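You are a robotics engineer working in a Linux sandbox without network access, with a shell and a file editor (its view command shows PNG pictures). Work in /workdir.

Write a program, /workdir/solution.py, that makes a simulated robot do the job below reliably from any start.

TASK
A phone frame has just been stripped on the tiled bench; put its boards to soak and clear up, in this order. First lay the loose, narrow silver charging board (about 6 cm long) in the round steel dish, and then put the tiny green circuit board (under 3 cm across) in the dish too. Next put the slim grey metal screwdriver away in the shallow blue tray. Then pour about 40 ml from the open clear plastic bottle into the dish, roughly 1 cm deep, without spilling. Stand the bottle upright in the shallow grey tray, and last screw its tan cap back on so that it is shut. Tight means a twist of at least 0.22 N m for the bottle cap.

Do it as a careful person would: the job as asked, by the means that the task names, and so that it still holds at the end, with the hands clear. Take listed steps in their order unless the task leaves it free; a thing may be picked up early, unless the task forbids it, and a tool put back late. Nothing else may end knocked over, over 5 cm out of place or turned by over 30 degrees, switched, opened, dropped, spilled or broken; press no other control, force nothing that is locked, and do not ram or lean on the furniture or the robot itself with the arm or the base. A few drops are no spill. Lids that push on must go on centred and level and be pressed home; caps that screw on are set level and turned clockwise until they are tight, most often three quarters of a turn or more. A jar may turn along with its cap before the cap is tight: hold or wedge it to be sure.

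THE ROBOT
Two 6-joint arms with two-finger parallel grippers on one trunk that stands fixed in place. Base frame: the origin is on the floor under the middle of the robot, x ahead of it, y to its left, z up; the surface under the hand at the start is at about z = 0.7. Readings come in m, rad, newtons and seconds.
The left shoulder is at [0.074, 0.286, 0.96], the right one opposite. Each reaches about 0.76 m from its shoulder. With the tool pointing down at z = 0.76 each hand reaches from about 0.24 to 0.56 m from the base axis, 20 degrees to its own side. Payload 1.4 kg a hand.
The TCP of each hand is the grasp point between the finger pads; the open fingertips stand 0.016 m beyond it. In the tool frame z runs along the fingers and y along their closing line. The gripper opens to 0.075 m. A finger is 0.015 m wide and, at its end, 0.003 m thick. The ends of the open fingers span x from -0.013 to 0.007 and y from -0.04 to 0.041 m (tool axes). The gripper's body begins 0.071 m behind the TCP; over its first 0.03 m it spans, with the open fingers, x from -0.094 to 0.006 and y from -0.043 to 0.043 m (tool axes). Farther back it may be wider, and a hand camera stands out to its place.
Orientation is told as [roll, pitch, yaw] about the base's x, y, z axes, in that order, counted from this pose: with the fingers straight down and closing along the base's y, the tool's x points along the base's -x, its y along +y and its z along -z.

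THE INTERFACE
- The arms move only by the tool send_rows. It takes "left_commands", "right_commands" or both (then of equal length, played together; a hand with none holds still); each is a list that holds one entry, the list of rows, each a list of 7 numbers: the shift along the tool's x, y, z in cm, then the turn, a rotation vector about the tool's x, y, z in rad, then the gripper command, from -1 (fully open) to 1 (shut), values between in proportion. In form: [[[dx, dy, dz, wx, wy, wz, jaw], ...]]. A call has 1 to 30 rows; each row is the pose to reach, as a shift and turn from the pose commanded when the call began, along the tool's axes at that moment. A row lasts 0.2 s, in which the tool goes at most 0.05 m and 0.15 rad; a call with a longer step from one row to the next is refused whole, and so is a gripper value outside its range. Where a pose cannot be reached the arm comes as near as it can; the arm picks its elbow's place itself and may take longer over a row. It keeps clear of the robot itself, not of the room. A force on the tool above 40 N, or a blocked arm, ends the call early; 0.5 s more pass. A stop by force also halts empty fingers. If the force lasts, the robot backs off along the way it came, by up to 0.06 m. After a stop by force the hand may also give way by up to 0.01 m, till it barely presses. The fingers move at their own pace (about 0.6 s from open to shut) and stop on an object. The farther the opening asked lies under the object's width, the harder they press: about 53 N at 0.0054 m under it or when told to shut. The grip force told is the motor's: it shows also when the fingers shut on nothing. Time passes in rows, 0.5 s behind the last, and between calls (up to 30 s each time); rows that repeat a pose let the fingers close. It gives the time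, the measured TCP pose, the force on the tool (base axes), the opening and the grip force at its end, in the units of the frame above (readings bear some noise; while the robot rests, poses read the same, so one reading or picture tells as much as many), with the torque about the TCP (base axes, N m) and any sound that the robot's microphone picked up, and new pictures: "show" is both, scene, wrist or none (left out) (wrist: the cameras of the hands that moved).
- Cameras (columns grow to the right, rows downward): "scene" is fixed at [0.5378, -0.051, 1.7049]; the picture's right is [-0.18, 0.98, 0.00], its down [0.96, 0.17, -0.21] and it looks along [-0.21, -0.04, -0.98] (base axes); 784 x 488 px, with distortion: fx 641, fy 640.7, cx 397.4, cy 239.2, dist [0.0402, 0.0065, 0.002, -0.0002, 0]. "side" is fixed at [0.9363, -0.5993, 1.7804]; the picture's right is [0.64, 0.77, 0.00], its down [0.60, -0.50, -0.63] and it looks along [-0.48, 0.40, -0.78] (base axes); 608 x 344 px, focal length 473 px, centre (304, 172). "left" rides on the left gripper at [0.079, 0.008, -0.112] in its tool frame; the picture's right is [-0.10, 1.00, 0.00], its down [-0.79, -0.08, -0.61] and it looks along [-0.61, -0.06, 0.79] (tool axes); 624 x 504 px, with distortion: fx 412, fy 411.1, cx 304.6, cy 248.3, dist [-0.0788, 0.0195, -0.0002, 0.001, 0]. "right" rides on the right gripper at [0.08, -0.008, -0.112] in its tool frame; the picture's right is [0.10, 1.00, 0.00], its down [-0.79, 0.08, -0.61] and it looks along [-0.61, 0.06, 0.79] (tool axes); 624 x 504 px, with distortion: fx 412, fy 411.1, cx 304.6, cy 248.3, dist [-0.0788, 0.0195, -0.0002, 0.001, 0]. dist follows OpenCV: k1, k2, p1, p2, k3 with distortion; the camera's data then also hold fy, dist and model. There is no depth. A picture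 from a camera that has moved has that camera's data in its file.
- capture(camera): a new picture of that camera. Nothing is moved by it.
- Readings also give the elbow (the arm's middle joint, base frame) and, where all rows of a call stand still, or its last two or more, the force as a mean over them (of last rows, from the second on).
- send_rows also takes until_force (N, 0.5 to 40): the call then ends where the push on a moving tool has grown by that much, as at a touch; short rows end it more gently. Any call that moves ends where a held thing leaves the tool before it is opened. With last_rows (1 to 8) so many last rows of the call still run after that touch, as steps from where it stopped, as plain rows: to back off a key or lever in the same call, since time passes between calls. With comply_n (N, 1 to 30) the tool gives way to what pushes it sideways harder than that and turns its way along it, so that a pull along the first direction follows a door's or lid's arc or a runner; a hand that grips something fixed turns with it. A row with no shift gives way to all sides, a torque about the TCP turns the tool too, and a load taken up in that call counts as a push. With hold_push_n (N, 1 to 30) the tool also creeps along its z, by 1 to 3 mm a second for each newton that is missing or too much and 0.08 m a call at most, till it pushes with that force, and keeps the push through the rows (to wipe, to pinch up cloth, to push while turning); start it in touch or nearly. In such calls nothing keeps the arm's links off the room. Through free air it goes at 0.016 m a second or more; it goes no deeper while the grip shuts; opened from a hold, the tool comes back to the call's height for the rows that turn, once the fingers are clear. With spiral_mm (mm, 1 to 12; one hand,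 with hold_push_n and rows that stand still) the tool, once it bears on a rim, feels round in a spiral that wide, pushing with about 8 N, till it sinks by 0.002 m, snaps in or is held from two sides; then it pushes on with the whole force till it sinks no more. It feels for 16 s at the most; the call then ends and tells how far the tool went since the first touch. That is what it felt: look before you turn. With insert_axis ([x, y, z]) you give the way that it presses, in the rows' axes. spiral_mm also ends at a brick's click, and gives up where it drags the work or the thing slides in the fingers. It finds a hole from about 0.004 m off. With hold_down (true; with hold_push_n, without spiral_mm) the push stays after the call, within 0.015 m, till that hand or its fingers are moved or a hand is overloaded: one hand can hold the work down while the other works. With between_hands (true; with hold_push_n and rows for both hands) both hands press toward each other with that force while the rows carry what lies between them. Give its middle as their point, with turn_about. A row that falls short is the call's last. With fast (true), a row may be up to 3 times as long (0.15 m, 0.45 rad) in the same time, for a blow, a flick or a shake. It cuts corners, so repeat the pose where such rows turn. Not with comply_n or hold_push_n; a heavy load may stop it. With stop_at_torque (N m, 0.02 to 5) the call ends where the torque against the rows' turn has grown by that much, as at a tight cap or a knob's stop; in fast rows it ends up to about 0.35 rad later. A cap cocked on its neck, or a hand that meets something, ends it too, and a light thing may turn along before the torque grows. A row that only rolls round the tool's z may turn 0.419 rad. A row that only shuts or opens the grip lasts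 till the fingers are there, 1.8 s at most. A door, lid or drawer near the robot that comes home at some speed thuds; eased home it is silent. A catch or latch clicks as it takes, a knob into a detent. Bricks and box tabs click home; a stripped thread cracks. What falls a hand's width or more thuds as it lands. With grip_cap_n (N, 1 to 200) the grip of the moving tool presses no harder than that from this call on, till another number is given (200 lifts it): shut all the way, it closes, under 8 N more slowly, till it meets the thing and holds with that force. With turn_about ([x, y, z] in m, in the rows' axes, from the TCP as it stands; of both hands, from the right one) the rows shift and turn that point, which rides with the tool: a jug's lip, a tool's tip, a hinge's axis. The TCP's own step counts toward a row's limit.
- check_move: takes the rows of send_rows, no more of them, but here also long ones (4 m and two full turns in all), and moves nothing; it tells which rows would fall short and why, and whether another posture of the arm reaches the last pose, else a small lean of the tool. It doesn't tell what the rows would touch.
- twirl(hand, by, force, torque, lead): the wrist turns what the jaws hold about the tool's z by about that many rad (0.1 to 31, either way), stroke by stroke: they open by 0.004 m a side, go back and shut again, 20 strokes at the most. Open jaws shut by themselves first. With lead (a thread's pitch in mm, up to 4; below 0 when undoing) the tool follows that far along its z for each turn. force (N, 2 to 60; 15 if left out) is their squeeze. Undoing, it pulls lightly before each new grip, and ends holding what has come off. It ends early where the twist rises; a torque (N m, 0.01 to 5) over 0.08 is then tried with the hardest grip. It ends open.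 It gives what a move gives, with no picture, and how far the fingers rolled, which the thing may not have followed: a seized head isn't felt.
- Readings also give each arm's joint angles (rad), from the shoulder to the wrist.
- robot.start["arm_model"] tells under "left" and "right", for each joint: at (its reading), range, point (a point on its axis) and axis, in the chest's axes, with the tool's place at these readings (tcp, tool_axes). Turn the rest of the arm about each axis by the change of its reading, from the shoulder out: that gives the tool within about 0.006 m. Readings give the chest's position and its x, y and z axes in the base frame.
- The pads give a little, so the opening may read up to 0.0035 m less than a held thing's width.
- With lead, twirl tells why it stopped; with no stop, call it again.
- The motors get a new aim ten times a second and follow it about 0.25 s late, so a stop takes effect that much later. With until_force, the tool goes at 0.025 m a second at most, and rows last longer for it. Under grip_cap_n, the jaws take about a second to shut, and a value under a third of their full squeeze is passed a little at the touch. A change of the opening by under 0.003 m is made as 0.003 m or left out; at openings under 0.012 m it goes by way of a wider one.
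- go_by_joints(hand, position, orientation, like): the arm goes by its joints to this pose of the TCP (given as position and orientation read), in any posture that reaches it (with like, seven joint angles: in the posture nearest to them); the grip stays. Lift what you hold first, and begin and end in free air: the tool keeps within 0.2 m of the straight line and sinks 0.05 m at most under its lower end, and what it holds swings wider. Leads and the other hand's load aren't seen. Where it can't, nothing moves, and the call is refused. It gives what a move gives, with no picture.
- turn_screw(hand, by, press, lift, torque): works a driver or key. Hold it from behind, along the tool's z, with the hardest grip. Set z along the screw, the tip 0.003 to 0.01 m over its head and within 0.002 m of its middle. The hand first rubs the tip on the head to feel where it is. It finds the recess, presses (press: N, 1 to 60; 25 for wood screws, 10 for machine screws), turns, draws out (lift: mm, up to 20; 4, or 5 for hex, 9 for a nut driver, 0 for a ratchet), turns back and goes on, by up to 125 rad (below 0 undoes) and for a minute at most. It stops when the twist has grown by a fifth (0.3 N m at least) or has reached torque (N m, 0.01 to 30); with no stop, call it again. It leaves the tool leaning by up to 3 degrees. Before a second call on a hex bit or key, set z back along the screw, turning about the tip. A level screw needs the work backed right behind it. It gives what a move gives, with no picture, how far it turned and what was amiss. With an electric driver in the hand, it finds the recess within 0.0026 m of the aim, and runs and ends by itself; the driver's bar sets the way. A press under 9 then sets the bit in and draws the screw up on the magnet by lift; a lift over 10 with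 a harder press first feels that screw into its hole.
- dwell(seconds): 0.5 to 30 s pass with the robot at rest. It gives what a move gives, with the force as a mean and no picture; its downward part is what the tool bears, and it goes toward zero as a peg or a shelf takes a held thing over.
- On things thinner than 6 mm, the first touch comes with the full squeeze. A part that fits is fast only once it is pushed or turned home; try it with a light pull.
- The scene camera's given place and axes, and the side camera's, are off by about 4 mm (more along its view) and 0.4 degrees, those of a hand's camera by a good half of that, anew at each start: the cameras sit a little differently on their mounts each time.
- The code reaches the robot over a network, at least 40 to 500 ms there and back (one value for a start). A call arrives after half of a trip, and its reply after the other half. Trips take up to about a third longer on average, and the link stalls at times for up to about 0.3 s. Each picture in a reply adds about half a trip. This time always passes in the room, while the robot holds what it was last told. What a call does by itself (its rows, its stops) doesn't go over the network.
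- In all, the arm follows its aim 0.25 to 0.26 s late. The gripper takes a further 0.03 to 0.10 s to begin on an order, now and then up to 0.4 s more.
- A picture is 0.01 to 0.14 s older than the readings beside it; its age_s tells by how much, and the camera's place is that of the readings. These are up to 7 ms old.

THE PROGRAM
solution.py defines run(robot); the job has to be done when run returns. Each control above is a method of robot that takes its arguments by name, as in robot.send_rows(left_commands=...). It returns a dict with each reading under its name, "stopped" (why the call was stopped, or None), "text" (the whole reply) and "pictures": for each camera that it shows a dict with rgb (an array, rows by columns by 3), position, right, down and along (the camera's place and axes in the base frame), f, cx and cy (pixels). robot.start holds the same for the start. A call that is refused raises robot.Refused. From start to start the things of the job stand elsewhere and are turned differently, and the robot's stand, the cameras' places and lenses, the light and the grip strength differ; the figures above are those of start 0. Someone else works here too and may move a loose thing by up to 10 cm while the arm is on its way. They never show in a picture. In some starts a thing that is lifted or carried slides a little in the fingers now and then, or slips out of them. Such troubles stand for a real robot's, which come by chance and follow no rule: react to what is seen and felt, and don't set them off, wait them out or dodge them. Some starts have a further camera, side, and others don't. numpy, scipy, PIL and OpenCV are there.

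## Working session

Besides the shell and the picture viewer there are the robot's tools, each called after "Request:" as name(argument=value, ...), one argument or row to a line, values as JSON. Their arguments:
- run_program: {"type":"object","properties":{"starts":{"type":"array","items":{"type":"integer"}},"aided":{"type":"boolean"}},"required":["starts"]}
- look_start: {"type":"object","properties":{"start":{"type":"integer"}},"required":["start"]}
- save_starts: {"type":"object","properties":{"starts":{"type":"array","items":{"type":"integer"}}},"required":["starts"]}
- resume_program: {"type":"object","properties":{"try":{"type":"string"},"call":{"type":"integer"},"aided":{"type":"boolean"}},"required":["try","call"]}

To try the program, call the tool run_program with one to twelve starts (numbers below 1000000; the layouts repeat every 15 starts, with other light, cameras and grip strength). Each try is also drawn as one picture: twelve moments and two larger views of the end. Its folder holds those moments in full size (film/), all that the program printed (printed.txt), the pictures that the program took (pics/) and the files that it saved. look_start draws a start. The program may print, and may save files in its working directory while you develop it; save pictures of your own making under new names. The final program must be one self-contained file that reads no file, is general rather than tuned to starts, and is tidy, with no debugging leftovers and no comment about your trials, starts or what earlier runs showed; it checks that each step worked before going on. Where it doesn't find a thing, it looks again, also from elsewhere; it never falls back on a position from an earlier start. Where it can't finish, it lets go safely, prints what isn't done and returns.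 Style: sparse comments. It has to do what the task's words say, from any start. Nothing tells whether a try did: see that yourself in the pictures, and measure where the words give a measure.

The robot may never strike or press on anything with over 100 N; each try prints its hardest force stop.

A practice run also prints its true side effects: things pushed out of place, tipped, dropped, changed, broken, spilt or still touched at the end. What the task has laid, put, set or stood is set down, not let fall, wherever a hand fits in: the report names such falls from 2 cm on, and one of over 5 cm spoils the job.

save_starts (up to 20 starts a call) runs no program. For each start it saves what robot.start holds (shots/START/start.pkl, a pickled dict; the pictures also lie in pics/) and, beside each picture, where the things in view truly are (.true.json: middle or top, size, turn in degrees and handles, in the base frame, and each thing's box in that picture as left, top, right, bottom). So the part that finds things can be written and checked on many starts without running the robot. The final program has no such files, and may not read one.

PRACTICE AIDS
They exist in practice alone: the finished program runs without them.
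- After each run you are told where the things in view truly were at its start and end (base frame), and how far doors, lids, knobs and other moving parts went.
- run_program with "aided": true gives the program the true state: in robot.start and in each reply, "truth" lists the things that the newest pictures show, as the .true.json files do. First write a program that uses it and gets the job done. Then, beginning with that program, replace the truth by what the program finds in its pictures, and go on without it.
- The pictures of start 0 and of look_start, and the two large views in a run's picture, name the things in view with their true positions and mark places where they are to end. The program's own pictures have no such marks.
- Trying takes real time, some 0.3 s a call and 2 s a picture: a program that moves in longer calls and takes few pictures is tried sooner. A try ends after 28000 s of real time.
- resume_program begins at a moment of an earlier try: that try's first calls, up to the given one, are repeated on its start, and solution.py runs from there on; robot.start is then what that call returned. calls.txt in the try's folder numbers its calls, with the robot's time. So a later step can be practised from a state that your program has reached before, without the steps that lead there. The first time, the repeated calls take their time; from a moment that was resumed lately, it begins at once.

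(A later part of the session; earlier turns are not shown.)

```bash
cd /workdir/dev; cat t85.py hv.py; cat p_arm.py
```

```text
from hv import *
exec(open('trk.py').read())
H=held_views(sys.argv[1]); last=None; ims=[]
for run,n,v,foot,axes,tr in H:
    if run!=last: print('\n'+run,end=' '); last=run; f,A=foot,axes; c0=foot+axes[:,2]*.078
    t0=time.time(); f,A,fit,blue=bottle_in_hand(v,f,A); c=f+A[:,2]*.078-c0
    th=rotvec(A@axes.T)[1]; s='%+.0f,%+.0f,%+.0f f%.0f b%.0f'%(c@axes[:,2]*1e3,c@axes[:,0]*1e3,deg(th),fit,blue)
    if tr: e=tr[0]-c0-c; s+=' (%+.0f,%+.0f,%+.0f)'%(e@axes[:,2]*1e3,e@axes[:,0]*1e3,tr[1]-deg(np.arccos(min(1,(tr[2]@A)[2,2]))))
    print(s,end=' | ')
    im=v.rgb.copy(); ring=np.c_[disc(.0351),np.zeros(36)]
    for p in v.project(f+np.vstack([flanks(PROFILE,(v.t-f)@A)[0],*(ring+UP*z for z in LABEL)])@A.T): cv2.circle(im,np.int32(p),1,(0,255,0),-1)
    ims.append((run,im[:400,112:512]))
print(time.time()-t0)
runs=sorted({r for r,_ in ims})
cv2.imwrite('/tmp/a.png',np.vstack([np.hstack([cv2.resize([im for r,im in ims if r==run][k],None,fx=.9,fy=.9) for run in runs[:5]]) for k in (1,-2,-1)]))
from rp import *
import re
def held_views(pat):
    out=[]
    for d in sorted(glob.glob('/workdir/runs/%s*'%pat)):
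        r=Replay(os.path.basename(d)); J=Capper(r); txt=open(d+'/notes.txt').read()
        m=re.search(r'calib \[(.*?)\] \[(.*?)\] eye \[(.*?)\] \[(.*?)\]',txt); G=[np.array(g.split(),float) for g in m.groups()]
        for k,a in enumerate(J.arms): a.offset[:]=rad(G[k]); a.eye=a.told_eye+G[2+k]/1e3
        for n,v in sorted(r.V.items()):
            if v.get('hold') and v['hold'][0]=='bottle':
                w=r.view(J,n); a=w.arm; w.t,w.R=a.eye,a.lens
                t=v['truth']['alcohol bottle']; tr=None
                if t['at']==n: tr=((np.array(t['centre'])-v['tcp'])@v['axes'],t['tilt'],v['axes'])
                out.append((d[-4:],n,w,v['hold'][1],v['hold'][2],tr))
    return out


class Arm(Chain):
    """An arm whose true joints differ from their readings, and whose joints stick."""

    WEIGHTS = np.triu(np.ones((6, 5)), -1) * [1.5, 1.0, 0.45, 0.4, 0.7] * 9.8
    STIFFNESS = np.array([80.0, 80, 80, 10, 10, 10])
    PLAY = rad(0.18)
    # Joint offsets, sag under load, twist of the camera's mount, shift of the base.
    USUAL_FAULTS = np.r_[np.zeros(6), rad([0, 0, 0.1, 0.65, 0.65, 0]), np.zeros(6)]
    FAULT_SPREAD = np.r_[rad([0.5, 0.8, 1, 3, 1.5, 2.5, 0.01, 0.04, 0.1, 0.3, 0.4, 0.2, 0.3, 0.3, 0.3]), [0.006] * 3]

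    def __init__(self, robot, hand):
        super().__init__(robot.start, hand)
        self.robot, self.hand, self.faults = robot, hand, self.USUAL_FAULTS.copy()
        self.offset, self.sag, self.twist, self.stray = np.split(self.faults, [6, 12, 15])
        self.push, self.play, self.jaw, self.q, self.hold = 0.0, 0.0, -1.0, None, None
        self.read(robot.start)
        self.aim = self.q.copy()
        (p, R, A, P), picture = self.forward(self.q), robot.start["pictures"][hand]
        self.home = np.cross(A, p - P).T
        self.eye = self.told_eye = R.T @ (picture["position"] - p)
        self.lens = nearest_rotation(R.T @ np.column_stack([picture["right"], picture["down"], picture["along"]]))

    def read(self, state):
        self.state = state
        R = Rotation.from_euler("xyz", self.value("orientation")).as_matrix() @ DOWN_POSE
        q, fine = self.value("joint angles")[JOINTS], self.inverse(self.value("position"), R)[0]
        q = (q + fine) / 2 if abs(fine - q).max() < 0.006 else q
        if self.q is not None:
            self.play = float(np.clip(self.play + (q[0] - self.q[0]) / self.PLAY, -1, 1))
        self.q = q

    def value(self, name):
        return np.array(self.state[f"{self.hand}_{name}"])

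    @property
    def width(self):
        return float(self.value("grip_width"))

    @property
    def holds(self):
        return bool(self.hold) and self.width > 0.004 and self.value("grasp_force") > 3

    def is_near(self, p, R):
        here, frame = self.pose()
        return norm(here - p) < 0.012 and norm(rotvec(frame @ R.T)) < 0.25

    def load(self, q):
        """Rough gravity torque on each joint."""
        p, R, A, P = self.forward(q)
        hand = (p + R @ [-0.03, 0, -0.09])[..., None, :]
        centres = np.concatenate([(P[..., 1:4, :] + P[..., 2:5, :]) / 2, P[..., 5:, :], hand], -2)
        return (A * np.cross(UP, self.WEIGHTS @ centres - self.WEIGHTS.sum(1)[:, None] * P)).sum(-1)

    def error(self, q, play=0.0):
        return self.offset + self.sag * self.load(q) - np.eye(6)[0] * self.PLAY * play

    @property
    def shift(self):
        """Readings are nearly right about position at the first pose, whatever the offsets."""
        return self.stray - self.home @ self.offset

    def pose(self, q=None):
        p, R = self.forward(self.q + self.error(self.q, self.play) if q is None else q + self.error(q))[:2]
        return p + self.shift, R

    def reach(self, p, R):
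        """The readings at which the tool truly has these poses, and the room left to the limits."""
        true, margin = self.inverse(p - self.shift, R)
        q = true - self.error(true - self.offset)
        return q, np.minimum(margin, self.slack(q))

    def solve(self, p, R):
        q, margin = self.reach(p, R)
        if margin < -0.03:
            raise Trouble(f"the {self.hand} arm cannot reach {np.round(p, 3)}")
        q[0] += self.PLAY * np.clip(self.play + (q[0] + self.PLAY * self.play - self.q[0]) / self.PLAY * 3, -1, 1)
        return np.clip(q, self.limits[:, 0] + 0.015, self.limits[:, 1] - 0.015)

    def friction(self, q):
        return rad([0.2, 0.14, 0.2, 0.28, 0.24, 0.26] + abs(self.load(q)) * [0, 0.055, 0.03, 0.03, 0, 0])

    def spring(self, q, push):
        """How far past q the soft joints are commanded to press down with this force."""
        p, _, A, P = self.forward(q)
        return np.cross(A, p - P) @ UP * -push / self.STIFFNESS

    def rows(self, aims):
        (p0, R0), (p, R) = self.forward(self.aim)[:2], self.forward(np.array(aims))[:2]
        return np.c_[(p - p0) @ R0 * 100, rotvec(R0.T @ R), np.full(len(p), self.jaw)].tolist()

    def is_hindered(self, path):
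        return "other arm" in self.robot.check_move(**{self.hand + "_commands": [self.rows(path)]})["text"]

    def send(self, rows, **options):
        try:
            self.read(self.robot.send_rows(**{self.hand + "_commands": [rows]}, **options))
        except self.robot.Refused as refusal:
            self.aim, self.push = self.q.copy(), 0.0
            raise Stopped(f"a move of the {self.hand} arm was refused: {refusal}") from None
        stop = self.state["stopped"] or "out of reach" in self.state["text"] and "out of reach"
        if stop:
            self.aim, self.push = self.q.copy(), 0.0
            raise Stopped(f"the {self.hand} arm was stopped: {stop}")

    def follow(self, path, push=0.0, **options):
        """Run through joint positions, commanding each joint ahead by its friction."""
        touch = push or self.push
        pushes = np.minimum(np.arange(1, len(path) + 1) / min(len(path), 4), 1) * (push - self.push) + self.push
        for first in range(0, len(path), 28):
            begin, last, aims, band = self.q, self.q.copy(), [], self.friction(self.q)
            lead = np.clip(self.aim - self.q - self.spring(self.q, self.push), -band, band)
            for q, force in zip(path[first:first + 28], pushes[first:]):
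                moves = abs(q - last) > rad(0.06)
                lead = np.where(moves, np.sign(q - last) * self.friction(q), lead)
                last = np.where(moves, q, last)
                aim = np.clip(q + lead + self.spring(q, force), self.limits[:, 0] + 0.005, self.limits[:, 1] - 0.005)
                aims.append(aim)
            # A stop on torque takes its axis from the first row.
            self.send([[0, 0, 0, 0, 0, 0.02, self.jaw]] * ("stop_at_torque" in options) + self.rows(aims + [aim]), **options)
            self.push, band, travel = force, self.friction(self.q), self.q - begin
            slid = (abs(travel) > rad(0.25)) & (travel * lead > 0)
            self.aim = aim if touch or self.hold else self.q + np.where(slid, lead, np.clip(aim - self.q, -band, band))

    def glide(self, corners, pace=1.0):
        """Go by joints through the corners, starting and ending gently."""
        fine = np.vstack([np.linspace(a, b, 20) for a, b in zip([self.q, *corners], corners)])
        p, R = self.forward(fine)[:2]
        steps = np.maximum(norm(np.diff(p, axis=0), axis=1) / 0.035, norm(rotvec(R[1:] @ flip(R[:-1])), axis=1) / 0.115)
        way = np.r_[0, np.cumsum(steps + 1e-9)] / pace
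        speeds = np.minimum(np.arange(1, way[-1] + 4), np.arange(1, way[-1] + 4)[::-1]).clip(0, 3)
        self.follow(np.column_stack([np.interp(speeds.cumsum() / speeds.sum() * way[-1], way, joint) for joint in fine.T]))

    def line(self, p, R, step=0.02, swing=0.1, about=np.zeros(3), **options):
        p0, R0 = self.pose()
        w, a, b = rotvec(R @ R0.T), p0 + R0 @ about, p + R @ about
        n = int(max(norm(p - p0) / step, norm(w) / swing)) + 1
        frames = [(f, turn(w * f) @ R0) for f in np.arange(1, n + 1) / n]
        self.follow([self.solve(a + (b - a) * f - M @ about, M) for f, M in frames], **options)

    def settle(self, p, R, tolerance=0.001, tries=4):
        for _ in range(tries):
            here, frame = self.pose()
            if norm(here - p) < tolerance and norm(rotvec(frame @ R.T)) < tolerance * 8:
                break
            self.line(p, R)
            if not self.hold:
                self.check_free(p, R)

    def check_free(self, p, R):
        if not self.is_near(p, R):
            raise Stopped(f"the {self.hand} arm is blocked")

    def land(self, p, R, push):
        """Come down till the fingertips touch, and only then press, since pressing in the air drifts sideways."""
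        self.line(p + UP * 0.007, R, step=0.012)
        self.settle(p + UP * 0.007, R, 0.0015, 3)
        self.line(p - UP * 0.002, R, step=0.002)
        if self.value("contact_force")[2] < 8:
            self.follow([self.solve(p - UP * 0.002, R)] * 4, push=push)

    def grip(self, width, rows=3, **options):
        self.jaw = float(np.clip(1 - 2 * width / FULL_OPENING, -1, 1))
        self.send([[0, 0, 0, 0, 0, 0, self.jaw]] * rows, **options)
```

```bash
cd /workdir/dev; export OMP_NUM_THREADS=1; timeout 500 python t85.py 060; grep -n "class HandView" -A42 p_view.py; grep -n "^BOTTLE" -A3 p_view.py
```

```text
1006 +2,+6,-1 f38 b6 (-2,-1,-1) | +2,+6,-1 f35 b5 (-2,-2,+1) | +0,+4,-1 f36 b6 (+2,+1,-2) | +1,+3,-3 f36 b6 (+0,+2,-1) | +0,+4,-1 f36 b6 (+0,+0,-2) | +0,+4,-1 f36 b6 (+1,+1,-2) | +0,+4,-1 f36 b6 (+1,+1,-2) | +0,+4,-1 f36 b6 (+1,+1,-2) | -0,+5,-3 f38 b6 (+1,+0,-3) | +0,+4,-4 f38 b6 (+1,+1,-2) | +0,+4,-4 f37 b6 (+0,+0,-2) | +2,+3,-4 f32 b7 (-1,-3,+1) | 
1007 -3,+3,-1 f38 b5 (+3,+9,-1) | -3,+4,+1 f37 b5 (+2,+7,-1) | -3,+5,+2 f39 b7 (+4,-1,-1) | -3,+5,+2 f39 b7 (+3,-1,-1) | -3,+5,+2 f38 b7 (+3,-1,-1) | -3,+5,+2 f38 b7 (+3,-1,-1) | -3,+5,+2 f39 b7 (+3,-1,-1) | -3,+5,+2 f38 b7 (+3,-1,-1) | -3,+5,+2 f38 b7 (+3,-1,-1) | -3,+5,+2 f39 b7 (+3,-1,-1) | -3,+5,+2 f39 b7 (+3,-1,-1) | -2,+3,+0 f32 b5 (+0,+6,+0) | 
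1009 -2,+4,+3 f39 b7 (+2,+3,-3) | -2,+4,+3 f39 b7 (+1,+2,-2) | -2,+2,-2 f47 b9 (+3,+1,-1) | -2,+2,-2 f48 b9 (+3,+1,-1) | -2,+2,-2 f47 b9 (+2,+1,-1) | -2,+2,-2 f47 b9 (+2,+1,-1) | +2,+2,-2 f41 b9 (+2,+1,+0) | +2,+2,-2 f41 b9 (+2,+1,-1) | +2,+2,-2 f40 b9 (+2,+1,+0) | +2,+2,-2 f40 b9 (+2,+1,+0) | +2,+2,-2 f41 b9 (+2,+1,-0) | +2,+2,-2 f41 b9 (+2,+1,-1) | +5,+0,-1 f35 b9 (-2,+5,+0) | 
t241 +2,+1,+0 f30 b5 (-3,+6,-0) | +2,+2,+0 f32 b5 (-3,+5,+0) | +3,+0,-2 f33 b6 (-2,+4,+1) | +3,-3,-2 f34 b6 (-2,+6,+1) | +3,-5,-1 f36 b7 (-2,+5,+1) | +3,-5,-1 f34 b7 (-2,+5,+1) | +10,-7,+4 f31 b6 (-3,+6,+1) | +10,-7,+4 f30 b6 (-2,+4,+1) | +10,-7,+4 f30 b6 (-2,+5,+1) | +10,-7,+4 f31 b6 (-2,+4,+1) | +10,-7,+5 f30 b6 (-2,+5,+0) | +10,-6,+5 f31 b6 (-3,+4,-0) | +9,-5,+5 f30 b7 (-2,+4,+0) | +10,-7,+5 f31 b6 (-2,+5,+0) | +10,-6,+5 f30 b6 (-2,+4,-0) | +9,-6,+6 f31 b6 (-2,+2,+0) | 
t259 -2,+3,+0 f47 b7 (+2,+7,-1) | -19,+4,-1 f52 b1 (+1,+7,+1) | -19,+3,-5 f53 b1 (+2,+3,+2) | -19,+3,-5 f54 b1 (+1,+4,+2) | -19,+3,-5 f54 b1 (+1,+4,+2) | -19,+3,-5 f54 b1 (+2,+4,+2) | -19,+3,-7 f54 b2 (+1,+5,+3) | -19,+3,-7 f54 b1 (+1,+4,+2) | -19,+3,-7 f54 b2 (+2,+5,+3) | -19,+3,-7 f54 b1 (+2,+5,+3) | -19,+3,-7 f54 b1 (+1,+5,+3) | -19,+3,-7 f55 b1 (+2,+5,+2) | -9,+4,-11 f44 b9 (-1,+6,+2) | 0.2246081829071045
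252:class HandView(View):
253-    """A picture from a hand's camera, placed by the arm's calibration."""
254-
255-    def __init__(self, picture, arm):
256-        self.q, self.play, self.width = arm.q, arm.play, arm.width
257-        super().__init__(picture)
258-        self.arm, self.spread = arm, np.repeat([0.0004, rad(0.06)], 3)
259-        self.place()
260-        for side in (-1, 1):
261-            self.cover(self.free, self.tcp + finger(FINGER_BULK, side, self.width) @ self.axes.T, 6)
262-        self.free[int(0.73 * len(self.free)):] = 0
263-
264-    def place(self):
265-        arm = self.arm
266-        if arm:
267-            p, R, A, P = arm.forward(self.q + arm.error(self.q, self.play))
268-            holder = R @ turn(arm.twist)
269-            eye, self.axes = holder @ arm.eye, turn(self.noise[3:]) @ holder
270-            self.t, self.R = p + eye + arm.shift + self.noise[:3], self.axes @ arm.lens
271-            self.tcp = self.t - self.axes @ arm.eye
272-            joints, zero = np.vstack([np.cross(A, p + eye - P).T, A.T]), np.zeros((3, 6))
273-            self.moves = np.hstack([joints - np.vstack([arm.home, zero]), joints * arm.load(self.q),
274-                                    np.vstack([np.cross(R.T, eye).T, R]), np.eye(6, 3)])
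56:BOTTLE = np.array([(35.1, 0, 50), (35.1, 0, 103), (28, 0, 118), (12.2, 0, 133), (12.2, 0, 156)]) / 1000
57-SHAPES = {
58-    "blue tray": Shape(rounded(0.1889, 0.1291, 0.012), 0.0234, 180, taper=0.0043, wall=0.007),
59-    "grey tray": Shape(rounded(0.1883, 0.1285, 0.012), 0.0234, 180, taper=0.0043, wall=0.007),
```

```bash
cd /workdir/dev; cat p_cap.py; cat sim.py xrun.py y5.py
```

```text
CAP_OPENING, TORQUE = 0.045, 0.4
# The cap's way onto the neck: outward and up from the mouth (mm), tilt (degrees), and mm a row.
HOOK = [(-4, 8, 27, 20), (-4, 8, 27, 20), (-4, -3, 27, 2), (5, -3, 27, 1), (5, -8, 0, 1), (0, -13, 0, 2)]


class Capper(Pourer):
    """Runs the cap on with one hand, and tightens it while the other hand holds the bottle."""

    def __init__(self, robot):
        super().__init__(robot)
        self.misses = 0

    def places(self, arm, name, home):
        if home != "bottle":
            return super().places(arm, name, home)
        feet = self.things[home].foot[None]
        return feet + UP * (LIP[2] + 0.008), bearing(feet - arm.base), np.zeros(1), self.capping_strain(arm, feet)

    def on_axis(self, arm, point, roll, grasp=np.zeros(3)):
        """The tool's pose that puts the grasp, a point in its own frame, there."""
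        R = tool_axes(bearing(point - arm.base) + roll)
        return point - R @ grasp, R

    def sight_cap(self, arm):
        """Picture the held cap over the bottle, and note where it sits in the fingers."""
        view = self.shoot(arm)
        foot = view.tcp + view.axes @ arm.hold.foot
        cap = Thing("cap", foot * [1, 1, 0], foot[2])
        if refine([view], cap, (12, 8, 4, 2.5), 0.002) >= 18:
            arm.hold.foot = (cap.foot - view.tcp) @ view.axes * [1, 0, 1]
        return view

    def seat_cap(self, arm):
        """Line the cap up by two views at right angles, hook its tilted rim over the neck, and level it."""
        mouth, views = self.things["bottle"].foot + UP * LIP[2], []
        self.go(arm, *self.on_axis(arm, mouth + UP * 0.025, ROLLS[2], arm.hold.foot))
        mouth = self.look_at_bottle([self.sight_cap(arm)], 0.03) + UP * LIP[2]
        for roll in (ROLLS[2], ROLLS[0]):
            arm.line(*self.on_axis(arm, mouth + UP * 0.008, roll, arm.hold.foot))
            views.append(self.sight_cap(arm))
        mouth, grasp = self.look_at_bottle(views, 0.01) + UP * LIP[2], arm.hold.foot
        yaw, aim = bearing(mouth - arm.base), mouth + self.random.normal(size=3) * [1, 1, 0] * min(self.misses, 3) * 0.0006
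        for out, up, tilt, step in HOOK:
            R = turn_about(heading(yaw - np.pi / 2), rad(tilt)) @ tool_axes(yaw + ROLLS[0])
            arm.line(aim + (heading(yaw) * out + UP * up) / 1000 - R @ grasp, R, step / 1000, 0.035, grasp)
        if arm.pose()[0][2] - grasp[2] > mouth[2] - 0.008:
            self.misses += 1
            raise Trouble("the cap does not go over the neck")
        return mouth

    def twist(self, arm, centre, first, last, grasp=np.zeros(3), step=0.08, **options):
        rolls = np.linspace(first, last, int(abs(last - first) / step) + 2)[1:]
        arm.follow([arm.solve(*self.on_axis(arm, centre, roll, grasp)) for roll in rolls], **options)

    def leave_cap(self, arm):
        arm.follow([arm.q] * 4)
        arm.grip(CAP_OPENING)
        p, R = arm.pose()
        arm.line(p + HOVER, R, step=0.008)

    def close(self):
        """Put the cap on and run it down its thread."""
        if not self.holder():
            if "cap" in self.finished:
                return True
            self.survey()
        if arm := self.fetch("cap", "bottle"):
            self.finished.discard("cap")
            mouth = self.seat_cap(arm)
            self.finished.add("cap")
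            arm.follow([arm.q] * 4, push=8)
            (p, R), grasp = arm.pose(), arm.hold.foot
            self.twist(arm, p + R @ grasp, ROLLS[0], ROLLS[-1], grasp, push=8)
            if arm.pose()[0][2] - grasp[2] > mouth[2] - 0.012:
                self.twist(arm, p + R @ grasp, ROLLS[-1], ROLLS[0], grasp, push=3)
                raise Trouble("the cap does not run down its thread")
            arm.hold = None
            self.leave_cap(arm)
            return True

    def choose_hands(self, foot):
        """The arm that turns the cap with its range of roll, and the pose in which the other one holds the bottle."""
        best, rolls, balls = (np.inf,), rad(np.arange(105, -106, -7.5)), hand_balls(CAP_OPENING)
        for arm in self.arms:
            other, top = self.other(arm), foot + UP * CAP_GRASP
            yaws = bearing(top - arm.base) + rolls
            free = np.isfinite(self.strain(arm, np.tile(top, (len(yaws), 1)), tool_axes(yaws), balls, ["bottle"]))
            hands = top + balls[:, :3] @ flip(tool_axes(yaws))
            yaw, lean, height = grid(bearing(foot - other.base) + rad(np.arange(-60, 61, 10)), rad([70, 75, 80]), [0.085, 0.095, 0.102])
            R = tool_axes(yaw, lean)
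            p = foot + UP * height[:, None] - R[:, :, 2] * 0.01
            cost = self.strain(other, p, R, hand_balls(FULL_OPENING), ["bottle"], [0, -R[:, :, 2] * BACK_OFF])
            for k in np.flatnonzero(cost < np.inf):
                gaps = (self.distance_to(other, hands, [other.solve(p[k], R[k])]) - balls[:, 3]).min(1)
                clear = np.flatnonzero(free & (gaps > 0.01) & (abs(wrap(yaws - yaw[k])) < rad(56)))
                stroke = max(np.split(clear, np.flatnonzero(np.diff(clear) > 1) + 1), key=len)
                if len(stroke) > 3 and (total := cost[k] + 8 / len(stroke) + 0.01 / gaps[stroke].mean()) < best[0]:
                    best = total, arm, rolls[stroke[[0, -1]]], p[k], R[k]
        return best

    def tighten(self):
        """One hand holds the bottle while the other turns the cap till it resists."""
        self.park(self.arms)
        self.things["bottle"].capped = True
        cost, *plan = self.choose_hands(self.things["bottle"].foot)
        cheapest(cost, "the hands cannot get at bottle and cap together")
        arm, (first, last), p, R = plan
        other, grasp, arm.jaw = self.other(arm), p - self.things["bottle"].foot, 1 - 2 * CAP_OPENING / FULL_OPENING
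        self.go(arm, *self.on_axis(arm, self.things["bottle"].foot + UP * CAP_GRASP + HOVER, first))
        top = self.look_at_bottle([self.shoot(arm)], 0.03) + UP * CAP_GRASP
        arm.line(*self.on_axis(arm, top + HOVER / 2, first), step=0.008)
        arm.settle(*self.on_axis(arm, top + HOVER / 2, first))
        arm.line(*self.on_axis(arm, top, first), step=0.005)
        self.claims = {arm: []}
        self.clasp(other, self.things["bottle"].foot + grasp, R, just_seen=True)
        tight = False
        for _ in range(int(rad(500) / (first - last))):
            arm.settle(*self.on_axis(arm, top, first))
            arm.grip(0, rows=4, grip_cap_n=200)
            if not 0.027 < arm.width < 0.035:
                break
            if tight := self.resists(arm, top, first, last):
                break
            arm.grip(CAP_OPENING)
            self.twist(arm, top, last, first)
            arm.check_free(*self.on_axis(arm, top, first))
        arm.grip(CAP_OPENING)
        self.unclasp(other)
        self.leave_cap(arm)
        self.claims = {}
        self.look_at_bottle([self.shoot(arm)], 0.01)
        return tight

    def resists(self, arm, top, roll, last):
        """Turn the gripped cap; it counts as tight when it stops the hand twice at nearly the same place."""
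        stops = 0
        while roll > last:
            try:
                self.twist(arm, top, roll, last, stop_at_torque=TORQUE)
                return False
            except Stopped as stop:
                if "torque" not in str(stop):
                    raise
            begun, roll = roll, wrap(bearing(-arm.pose()[1][:, 0]) - bearing(top - arm.base))
            if stops and begun - roll < rad(20):
                return True
            stops += 1
from lib import *
import types
L=[layout(s) for s in range(15)]
def fixed(tr,s):
    if s%15: tr['blue']=np.r_[tr['cap'][:2]+[.18,.2],-np.pi/2]
    tr['phone']=np.r_[tr['cap'][:2]+[.26,-.04],-np.pi/2]; tr['can']=np.r_[tr['cap'][:2]+[.226,.414],0]; return tr
def ok(T,n,front,gap=.006):
    t=T[n]; P=t.carry(t.shape.points)
    if P[:,0].min()<front-.002: return False
    for m,o in T.items():
        if m==n: continue
        sh=o.shape; loc=(P-o.foot)@turn_about(UP,o.pose[2])
        if prism(loc,[*sh.outline.max(0),1],.01 if sh.period else sh.radius).min()<gap: return False
        loc=(o.carry(sh.points)-t.foot)@turn_about(UP,t.pose[2])
        if prism(loc,[*t.shape.outline.max(0),1],.01 if t.shape.period else t.shape.radius).min()<gap: return False
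    return True
def make(seed):
    rng=np.random.default_rng(seed); s=seed%15; tr=fixed({k:v.copy() for k,v in L[s].items()},s); T={n:Thing(n,p) for n,p in truths(tr).items()}; front=tr['cap'][0]-.1
    if seed>=15:
        base={n:T[n] for n in ('cap','phone','can','blue tray')}
        while True:
            T=dict(base)
            for n in ('dish','grey tray','bottle','charger','chip','screwdriver'):
                for _ in range(100):
                    a,b=rng.choice(15,2); k=KEY.get(n,n); f=rng.uniform(-.1,1.1); rel=(L[a][k][:2]-L[a]['cap'][:2])*f+(1-f)*(L[b][k][:2]-L[b]['cap'][:2])
                    T[n]=Thing(n,np.r_[tr['cap'][:2]+rel+rng.normal(size=2)*.008,rng.uniform(-np.pi,np.pi)])
                    if ok(T,n,front,.012): break
                else: break
            else: break
        if os.environ.get('MOVE') and seed%2:
            n=rng.choice(os.environ['MOVE'].split(',')); old=T[n]
            for _ in range(50):
                T[n]=old.shifted(heading(rng.uniform(0,7))*rng.uniform(.06,.1))
                if ok(T,n,front+.01,.012): break
            else: T[n]=old
    return T,front
class Sim(Capper):
    def shoot(s,arm): return None
    def overhead(s): return types.SimpleNamespace(free=0,scores=lambda n,*a:(np.zeros(1),s.T[n].pose[None]))
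    def calibrate(s): s.berth=.04; s.survey(); s.berth=.015; return True
    def survey(s):
        s.park(s.arms)
        for n,t in s.T.items():
            if n not in s.finished and not any(a.hold and a.hold.name==n for a in s.arms): s.things[n]=copy.copy(t)
    def look(s,arm,n): s.things[n]=copy.copy(s.T[n]); return s.things[n]
    def interior(s,h): return 0
    def lies_in(s,n,h):
        if n in s.released: s.T.pop(n); return True
    def look_at_bottle(s,v,sp): return s.things['bottle'].foot
    def look_across(s,v): pass
    def sight_cap(s,a): pass
    def sight_dish(s,a): return None,s.things['dish']
    def gauge(s,*a): return (s.poured+20)/ML_PER_M
    def resists(s,arm,top,a,b): s.twist(arm,top,a,b); return True
    def set_down(s,arm,p,R):
        s.note+=['way '+arm.hold.name]*(sys._getframe(1).f_code.co_name=='fetch'); h=arm.hold; M=R@h.axes; s.T[h.name]=Thing(h.name,np.r_[(p+R@h.foot)[:2],bearing(M[:,0])]); super().set_down(arm,p,R)
    def stand(s):
        o=super().stand(); s.T['bottle']=s.things['bottle']; return o
    def drag(s,n,h):
        s.note.append('drag '+n); s.trail=[]; super().drag(n,h); s.T[n]=s.T[n].shifted((s.trail[-2]-s.trail[-3])*[1,1,0])
    def choose_watch(s,a,b):
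        o=super().choose_watch(a,b); d=s.viewpoints[-1]-s.things['dish'].foot-UP*.02; s.info='%s watch d %.2f slope %.0f'%(b.hand,norm(d),deg(np.arcsin(d[2]/norm(d)))); return o
def play(seed):
    st=load(seed%20); rob=Fake(st); rob.dwell=lambda **k:0; J=Sim(rob); J.T,J.front=make(seed); J.note=[]; J.trail=[]; J.info=''; low={}
    for a in J.arms:
        a.state=dict(a.state)
        def follow(path,push=0.,a=a,**k):
            q=np.array(path); who=sys._getframe(1).f_code.co_name; top=sys._getframe(2).f_code.co_name
            if who=='glide' or top in('prepare_pour','pour') or who=='pour':
                b=balls_of(a); c,rr=bulk(a,q,b); g={n:(t.distance(c)-rr).min() for n,t in J.things.items()}; g['bench']=(c[...,2]-BENCH-rr).min()
                g['arm']=(J.distance_to(J.other(a),c,[J.other(a).q])-rr).min()
                for n,v in g.items():
                    if v<(.003 if n!='arm' else .005): low[n,J.step,top]=min(low.get((n,J.step,top),1),round(v*1e3))
            if len(q)>1 and who!='glide':
                p,R=a.forward(np.vstack([a.q,q]))[:2]
                if norm(np.diff(p,axis=0),axis=1).max()>.048 or norm(rotvec(R[1:]@flip(R[:-1])),axis=1).max()>.148: J.note.append('long row '+who+' '+top)
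            a.q=q[-1].copy(); a.aim=a.q.copy(); a.state[a.hand+'_grip_width']=a.width if a.hold or a.jaw>0.3 else (1-a.jaw)/2*.075; J.trail.append(a.pose()[0])
            if who=='twist' and k=={} and push==8: a.q=a.solve(a.pose()[0]-UP*.004,a.pose()[1])
        def grip(w,rows=3,a=a,**k):
            a.jaw=float(np.clip(1-2*w/.075,-1,1)); who=sys._getframe(1); n=who.f_locals.get('name') if who.f_code.co_name=='pick' else None
            if n: w=GRIPS[n].spots[0][3]
            elif w==0: w={'clasp':.069,'tighten':.031}.get(who.f_code.co_name,0)
            a.state[a.hand+'_grip_width']=w; a.state[a.hand+'_grasp_force']=20
        a.follow,a.grip,a.is_hindered=follow,grip,lambda p:False
    import lib; lib.print=lambda *a:J.note.append(a[0][14:70]); G=globals(); G['print']=lambda *a:J.note.append('STOP '+a[0][58:90]); G['Capper']=lambda r:J
    pers=J.persist
    def persist(step,*a): J.step=step.__name__+''.join(a[:1]); return pers(step,*a,tries=8)
    J.persist=persist; exec(open('p_run.py').read(),G); t=time.time(); run(rob); del lib.print; G['print']=__import__('builtins').print
    return J,low,time.time()-t
if __name__=='__main__':
    for seed in eval(sys.argv[1]):
        J,low,t=play(seed); N=collections.Counter(J.note)
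        if N or low or os.environ.get('ALL'): print(seed,'%.0fs'%t,J.info,dict(N),low,flush=True)


import pickle, time, traceback
deg = np.degrees
np.set_printoptions(precision=4, suppress=True, linewidth=160)
NAMES = {'bottle': 'alcohol bottle', 'blue tray': 'blue board tray', 'grey tray': 'grey scrap tray', 'cap': 'bottle cap', 'charger': 'charging board', 'chip': 'small circuit board', 'screwdriver': 'grey precision screwdriver', 'dish': 'steel alcohol dish', 'phone': 'stripped phone frame', 'can': 'empty red can'}
class Logged:
    def __init__(s, robot):
        s._r = robot; s.start = robot.start; s.Refused = robot.Refused; s.n = 0; s.truth = {}; s.t = 0; s.log = []; s.views = []; s.note(robot.start)
    def note(s, o):
        s.t = o.get('t', s.t)
        for t in o.get('truth', []) or []: s.truth[t['name']] = dict(t, at=s.n)
    def __getattr__(s, name):
        def f(**k):
            o = getattr(s._r, name)(**k); s.n += 1; s.note(o); s.log.append((name, k, {a: b for a, b in o.items() if a != 'pictures'}))
            extra = [l for l in o['text'].split('\n') if not l.startswith(('t:', 'left_', 'right_', 'chest', 'left joints', 'right joints', 'taken', 'stops so far'))]
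            if o.get('stopped') or extra: say(s, name, o.get('stopped'), extra)
            if name == 'capture': s.last = o['pictures'][k['camera']]
            return o
        return f
    def true(s, n):
        t = s.truth.get(NAMES[n])
        return None if t is None else np.array([*t['centre'][:2], rad(t['yaw'] + 90 * (n == 'charger'))])
NOTES = open('notes.txt', 'w')
def say(r, *a): print('[%d %.0fs]' % (r.n, r.t), *a, file=NOTES, flush=True)
def miss(r, th):
    t = r.true(th.name)
    if t is None: return '%s %s' % (th.pose[:2].round(3), deg(th.pose[2]).round())
    per = th.shape.period
    return 'err %s %s' % (((th.pose[:2] - t[:2]) * 1e3).round(1), deg((th.pose[2] - t[2] + per / 2) % per - per / 2).round() if per else '')
def spy(J, r):
    def keep(view, tag):
        r.views.append(dict(n=r.n, tag=tag, label=r.__dict__.get('label'), time=r.t, view=view, png=cv2.imencode('.png', r.last['rgb'][..., ::-1])[1], pic={k: v for k, v in r.last.items() if k != 'rgb'}, truth={k: dict(v) for k, v in r.truth.items()}, hold=view.arm and view.arm.hold and (view.arm.hold.name, view.arm.hold.foot.copy(), view.arm.hold.axes.copy()), things={k: (t.pose.copy(), t.floor) for k, t in J.things.items()}))
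    def wrapm(name, after):
        if not hasattr(J, name): return
        f = getattr(J, name)
        def g(*a, **k):
            o = f(*a, **k); after(o, *a, **k); return o
        setattr(J, name, g)
    wrapm('shoot', lambda v, arm: keep(v, arm.hand))
    wrapm('overhead', lambda v: keep(v, 'scene'))
    def surveyed(o):
        bad = [n + ' ' + (miss(r, J.things[n]) if n in J.things else 'MISSING') for n in SHAPES if n not in J.finished and (n not in J.things or r.true(n) is not None and norm(J.things[n].pose[:2] - r.true(n)[:2]) > .012)]
        if bad and r.n > 5: say(r, 'survey', bad)
    wrapm('survey', surveyed)
    wrapm('calibrate', lambda o: say(r, 'calib', *[deg(a.offset).round(1) for a in J.arms], 'eye', *[((a.eye - a.told_eye) * 1e3).round(1) for a in J.arms], 'noise', np.sort([norm(d['view'].noise[:3]) * 1e3 for d in r.views[1:]])[-3:].round(1), len(r.views) - 1, miss(r, J.things['dish'])))
    wrapm('look', lambda th, arm, name, *a, **k: say(r, 'look', arm.hand, name, miss(r, th)))
    wrapm('look_at_bottle', lambda f, views, span: say(r, 'bottle', miss(r, J.things['bottle']), 'dz %.1f' % ((f[2] - J.things['bottle'].floor) * 1e3)))
    wrapm('drag', lambda o, *a: say(r, 'dragged', a))
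    wrapm('pick', lambda arm, *a: arm and say(r, 'picked', arm.hold.name, 'w', arm.width, 'lean', deg(np.arcsin(-arm.pose()[1][2, 0])).round()))
    def lies(o, name, home):
        c = J.interior(home) - J.before; c = cv2.GaussianBlur(norm(c - np.median(c, (0, 1)), axis=2), (0, 0), 1.5)
        say(r, 'lies', name, o, 'mm2', (c > .12).sum(), 'seen', name in J.things, r.truth and tt(r, name))
    wrapm('lies_in', lies)
    _p = print
    globals()['print'] = lambda *a, **k: _p(*a, **k) if k else (_p(*a), say(r, '>>>', *a))
    return wrapm, keep
real_run = run
def save(r):
    out = []
    for d in r.views:
        v = d.pop('view'); v.place(); d.update(t=v.t, R=v.R, free=cv2.imencode('.png', v.free)[1], tcp=getattr(v, 'tcp', None), axes=getattr(v, 'axes', None), width=getattr(v, 'width', None)); out.append(d)
    pickle.dump(out, open('views.pkl', 'wb')); pickle.dump(r.log, open('calls.pkl', 'wb')); pickle.dump(r.start, open('start.pkl', 'wb'))
def run(robot):
    r = Logged(robot)
    try: main(r)
    except Exception: traceback.print_exc(file=__import__('sys').stdout)
    finally: save(r)
def tt(r, *names): return [(n, r.truth[NAMES[n]]['centre'], r.truth[NAMES[n]].get('tilt'), r.truth[NAMES[n]]['yaw']) for n in names if NAMES[n] in r.truth and r.truth[NAMES[n]]['at'] == r.n]
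def main(r):
    global Capper
    J = Capper(r); wrapm, keep = spy(J, r)
    def rel():
        c, b = r.truth[NAMES['cap']], r.truth[NAMES['bottle']]
        return 'cap-bottle', ((np.array(c['centre']) - b['centre']) * 1e3).round().tolist(), 'yaw b %s c-b %s' % (b['yaw'], (c['yaw'] - b['yaw']) % 360), 'tilts', c['tilt'], b['tilt']
    def shot(arm, label):
        r.label = label; v = J.shoot(arm); r.label = None; return v
    global depth_in
    _d = depth_in
    def depth_in(*a):
        o = _d(*a); say(r, 'depth %.1f' % (o * 1e3), 'tilt %.1f' % deg(J.tilt), 'ml %.0f' % (o * ML_PER_M)); return o
    _t = J.twist
    def twist(arm, centre, first, last, *a, **k):
        try: _t(arm, centre, first, last, *a, **k)
        finally:
            if k:
                txt = 'twist %.0f..%.0f at %.0f m %.2f z %.1f' % (deg(first), deg(last), deg(wrap(bearing(-arm.pose()[1][:, 0]) - bearing(centre - arm.base))), arm.value('moment')[2], (arm.pose()[0][2] - .016 - r.mouth[2]) * 1e3)
                if r.truth: J.overhead(); shot(arm, 'twist')
                say(r, txt, *(rel() if r.truth else ()))
    J.twist = twist
    wrapm('tighten', lambda o: r.truth and (J.overhead(), say(r, 'tight', o, *rel())))
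    wrapm('seat_cap', lambda o, arm: setattr(r, 'mouth', o) or r.truth and (shot(arm, 'seated'), say(r, 'seated', *rel(), (arm.hold.foot * 1e3).round(1))))
    wrapm('look_across', lambda o, v: say(r, 'across', miss(r, J.things['bottle'])))
    wrapm('stand', lambda o: say(r, 'stood', tt(r, 'bottle', 'grey tray')))
    def held(v, arm):
        t = arm.hold and r.truth.get(NAMES[arm.hold.name])
        if t and t['at'] == r.n:
            p, R = arm.pose(); c = p + R @ (arm.hold.foot + arm.hold.axes[:, 2] * SHAPES[arm.hold.name].top / 2); say(r, 'held', arm.hold.name, ((t['centre'] - c) * 1e3).round(), 'tilt', t['tilt'], 'vs %.0f' % deg(np.arccos((R @ arm.hold.axes)[2, 2].clip(-1, 1))))
    wrapm('shoot', held)
    Capper = lambda robot: J
    real_run(r)
```

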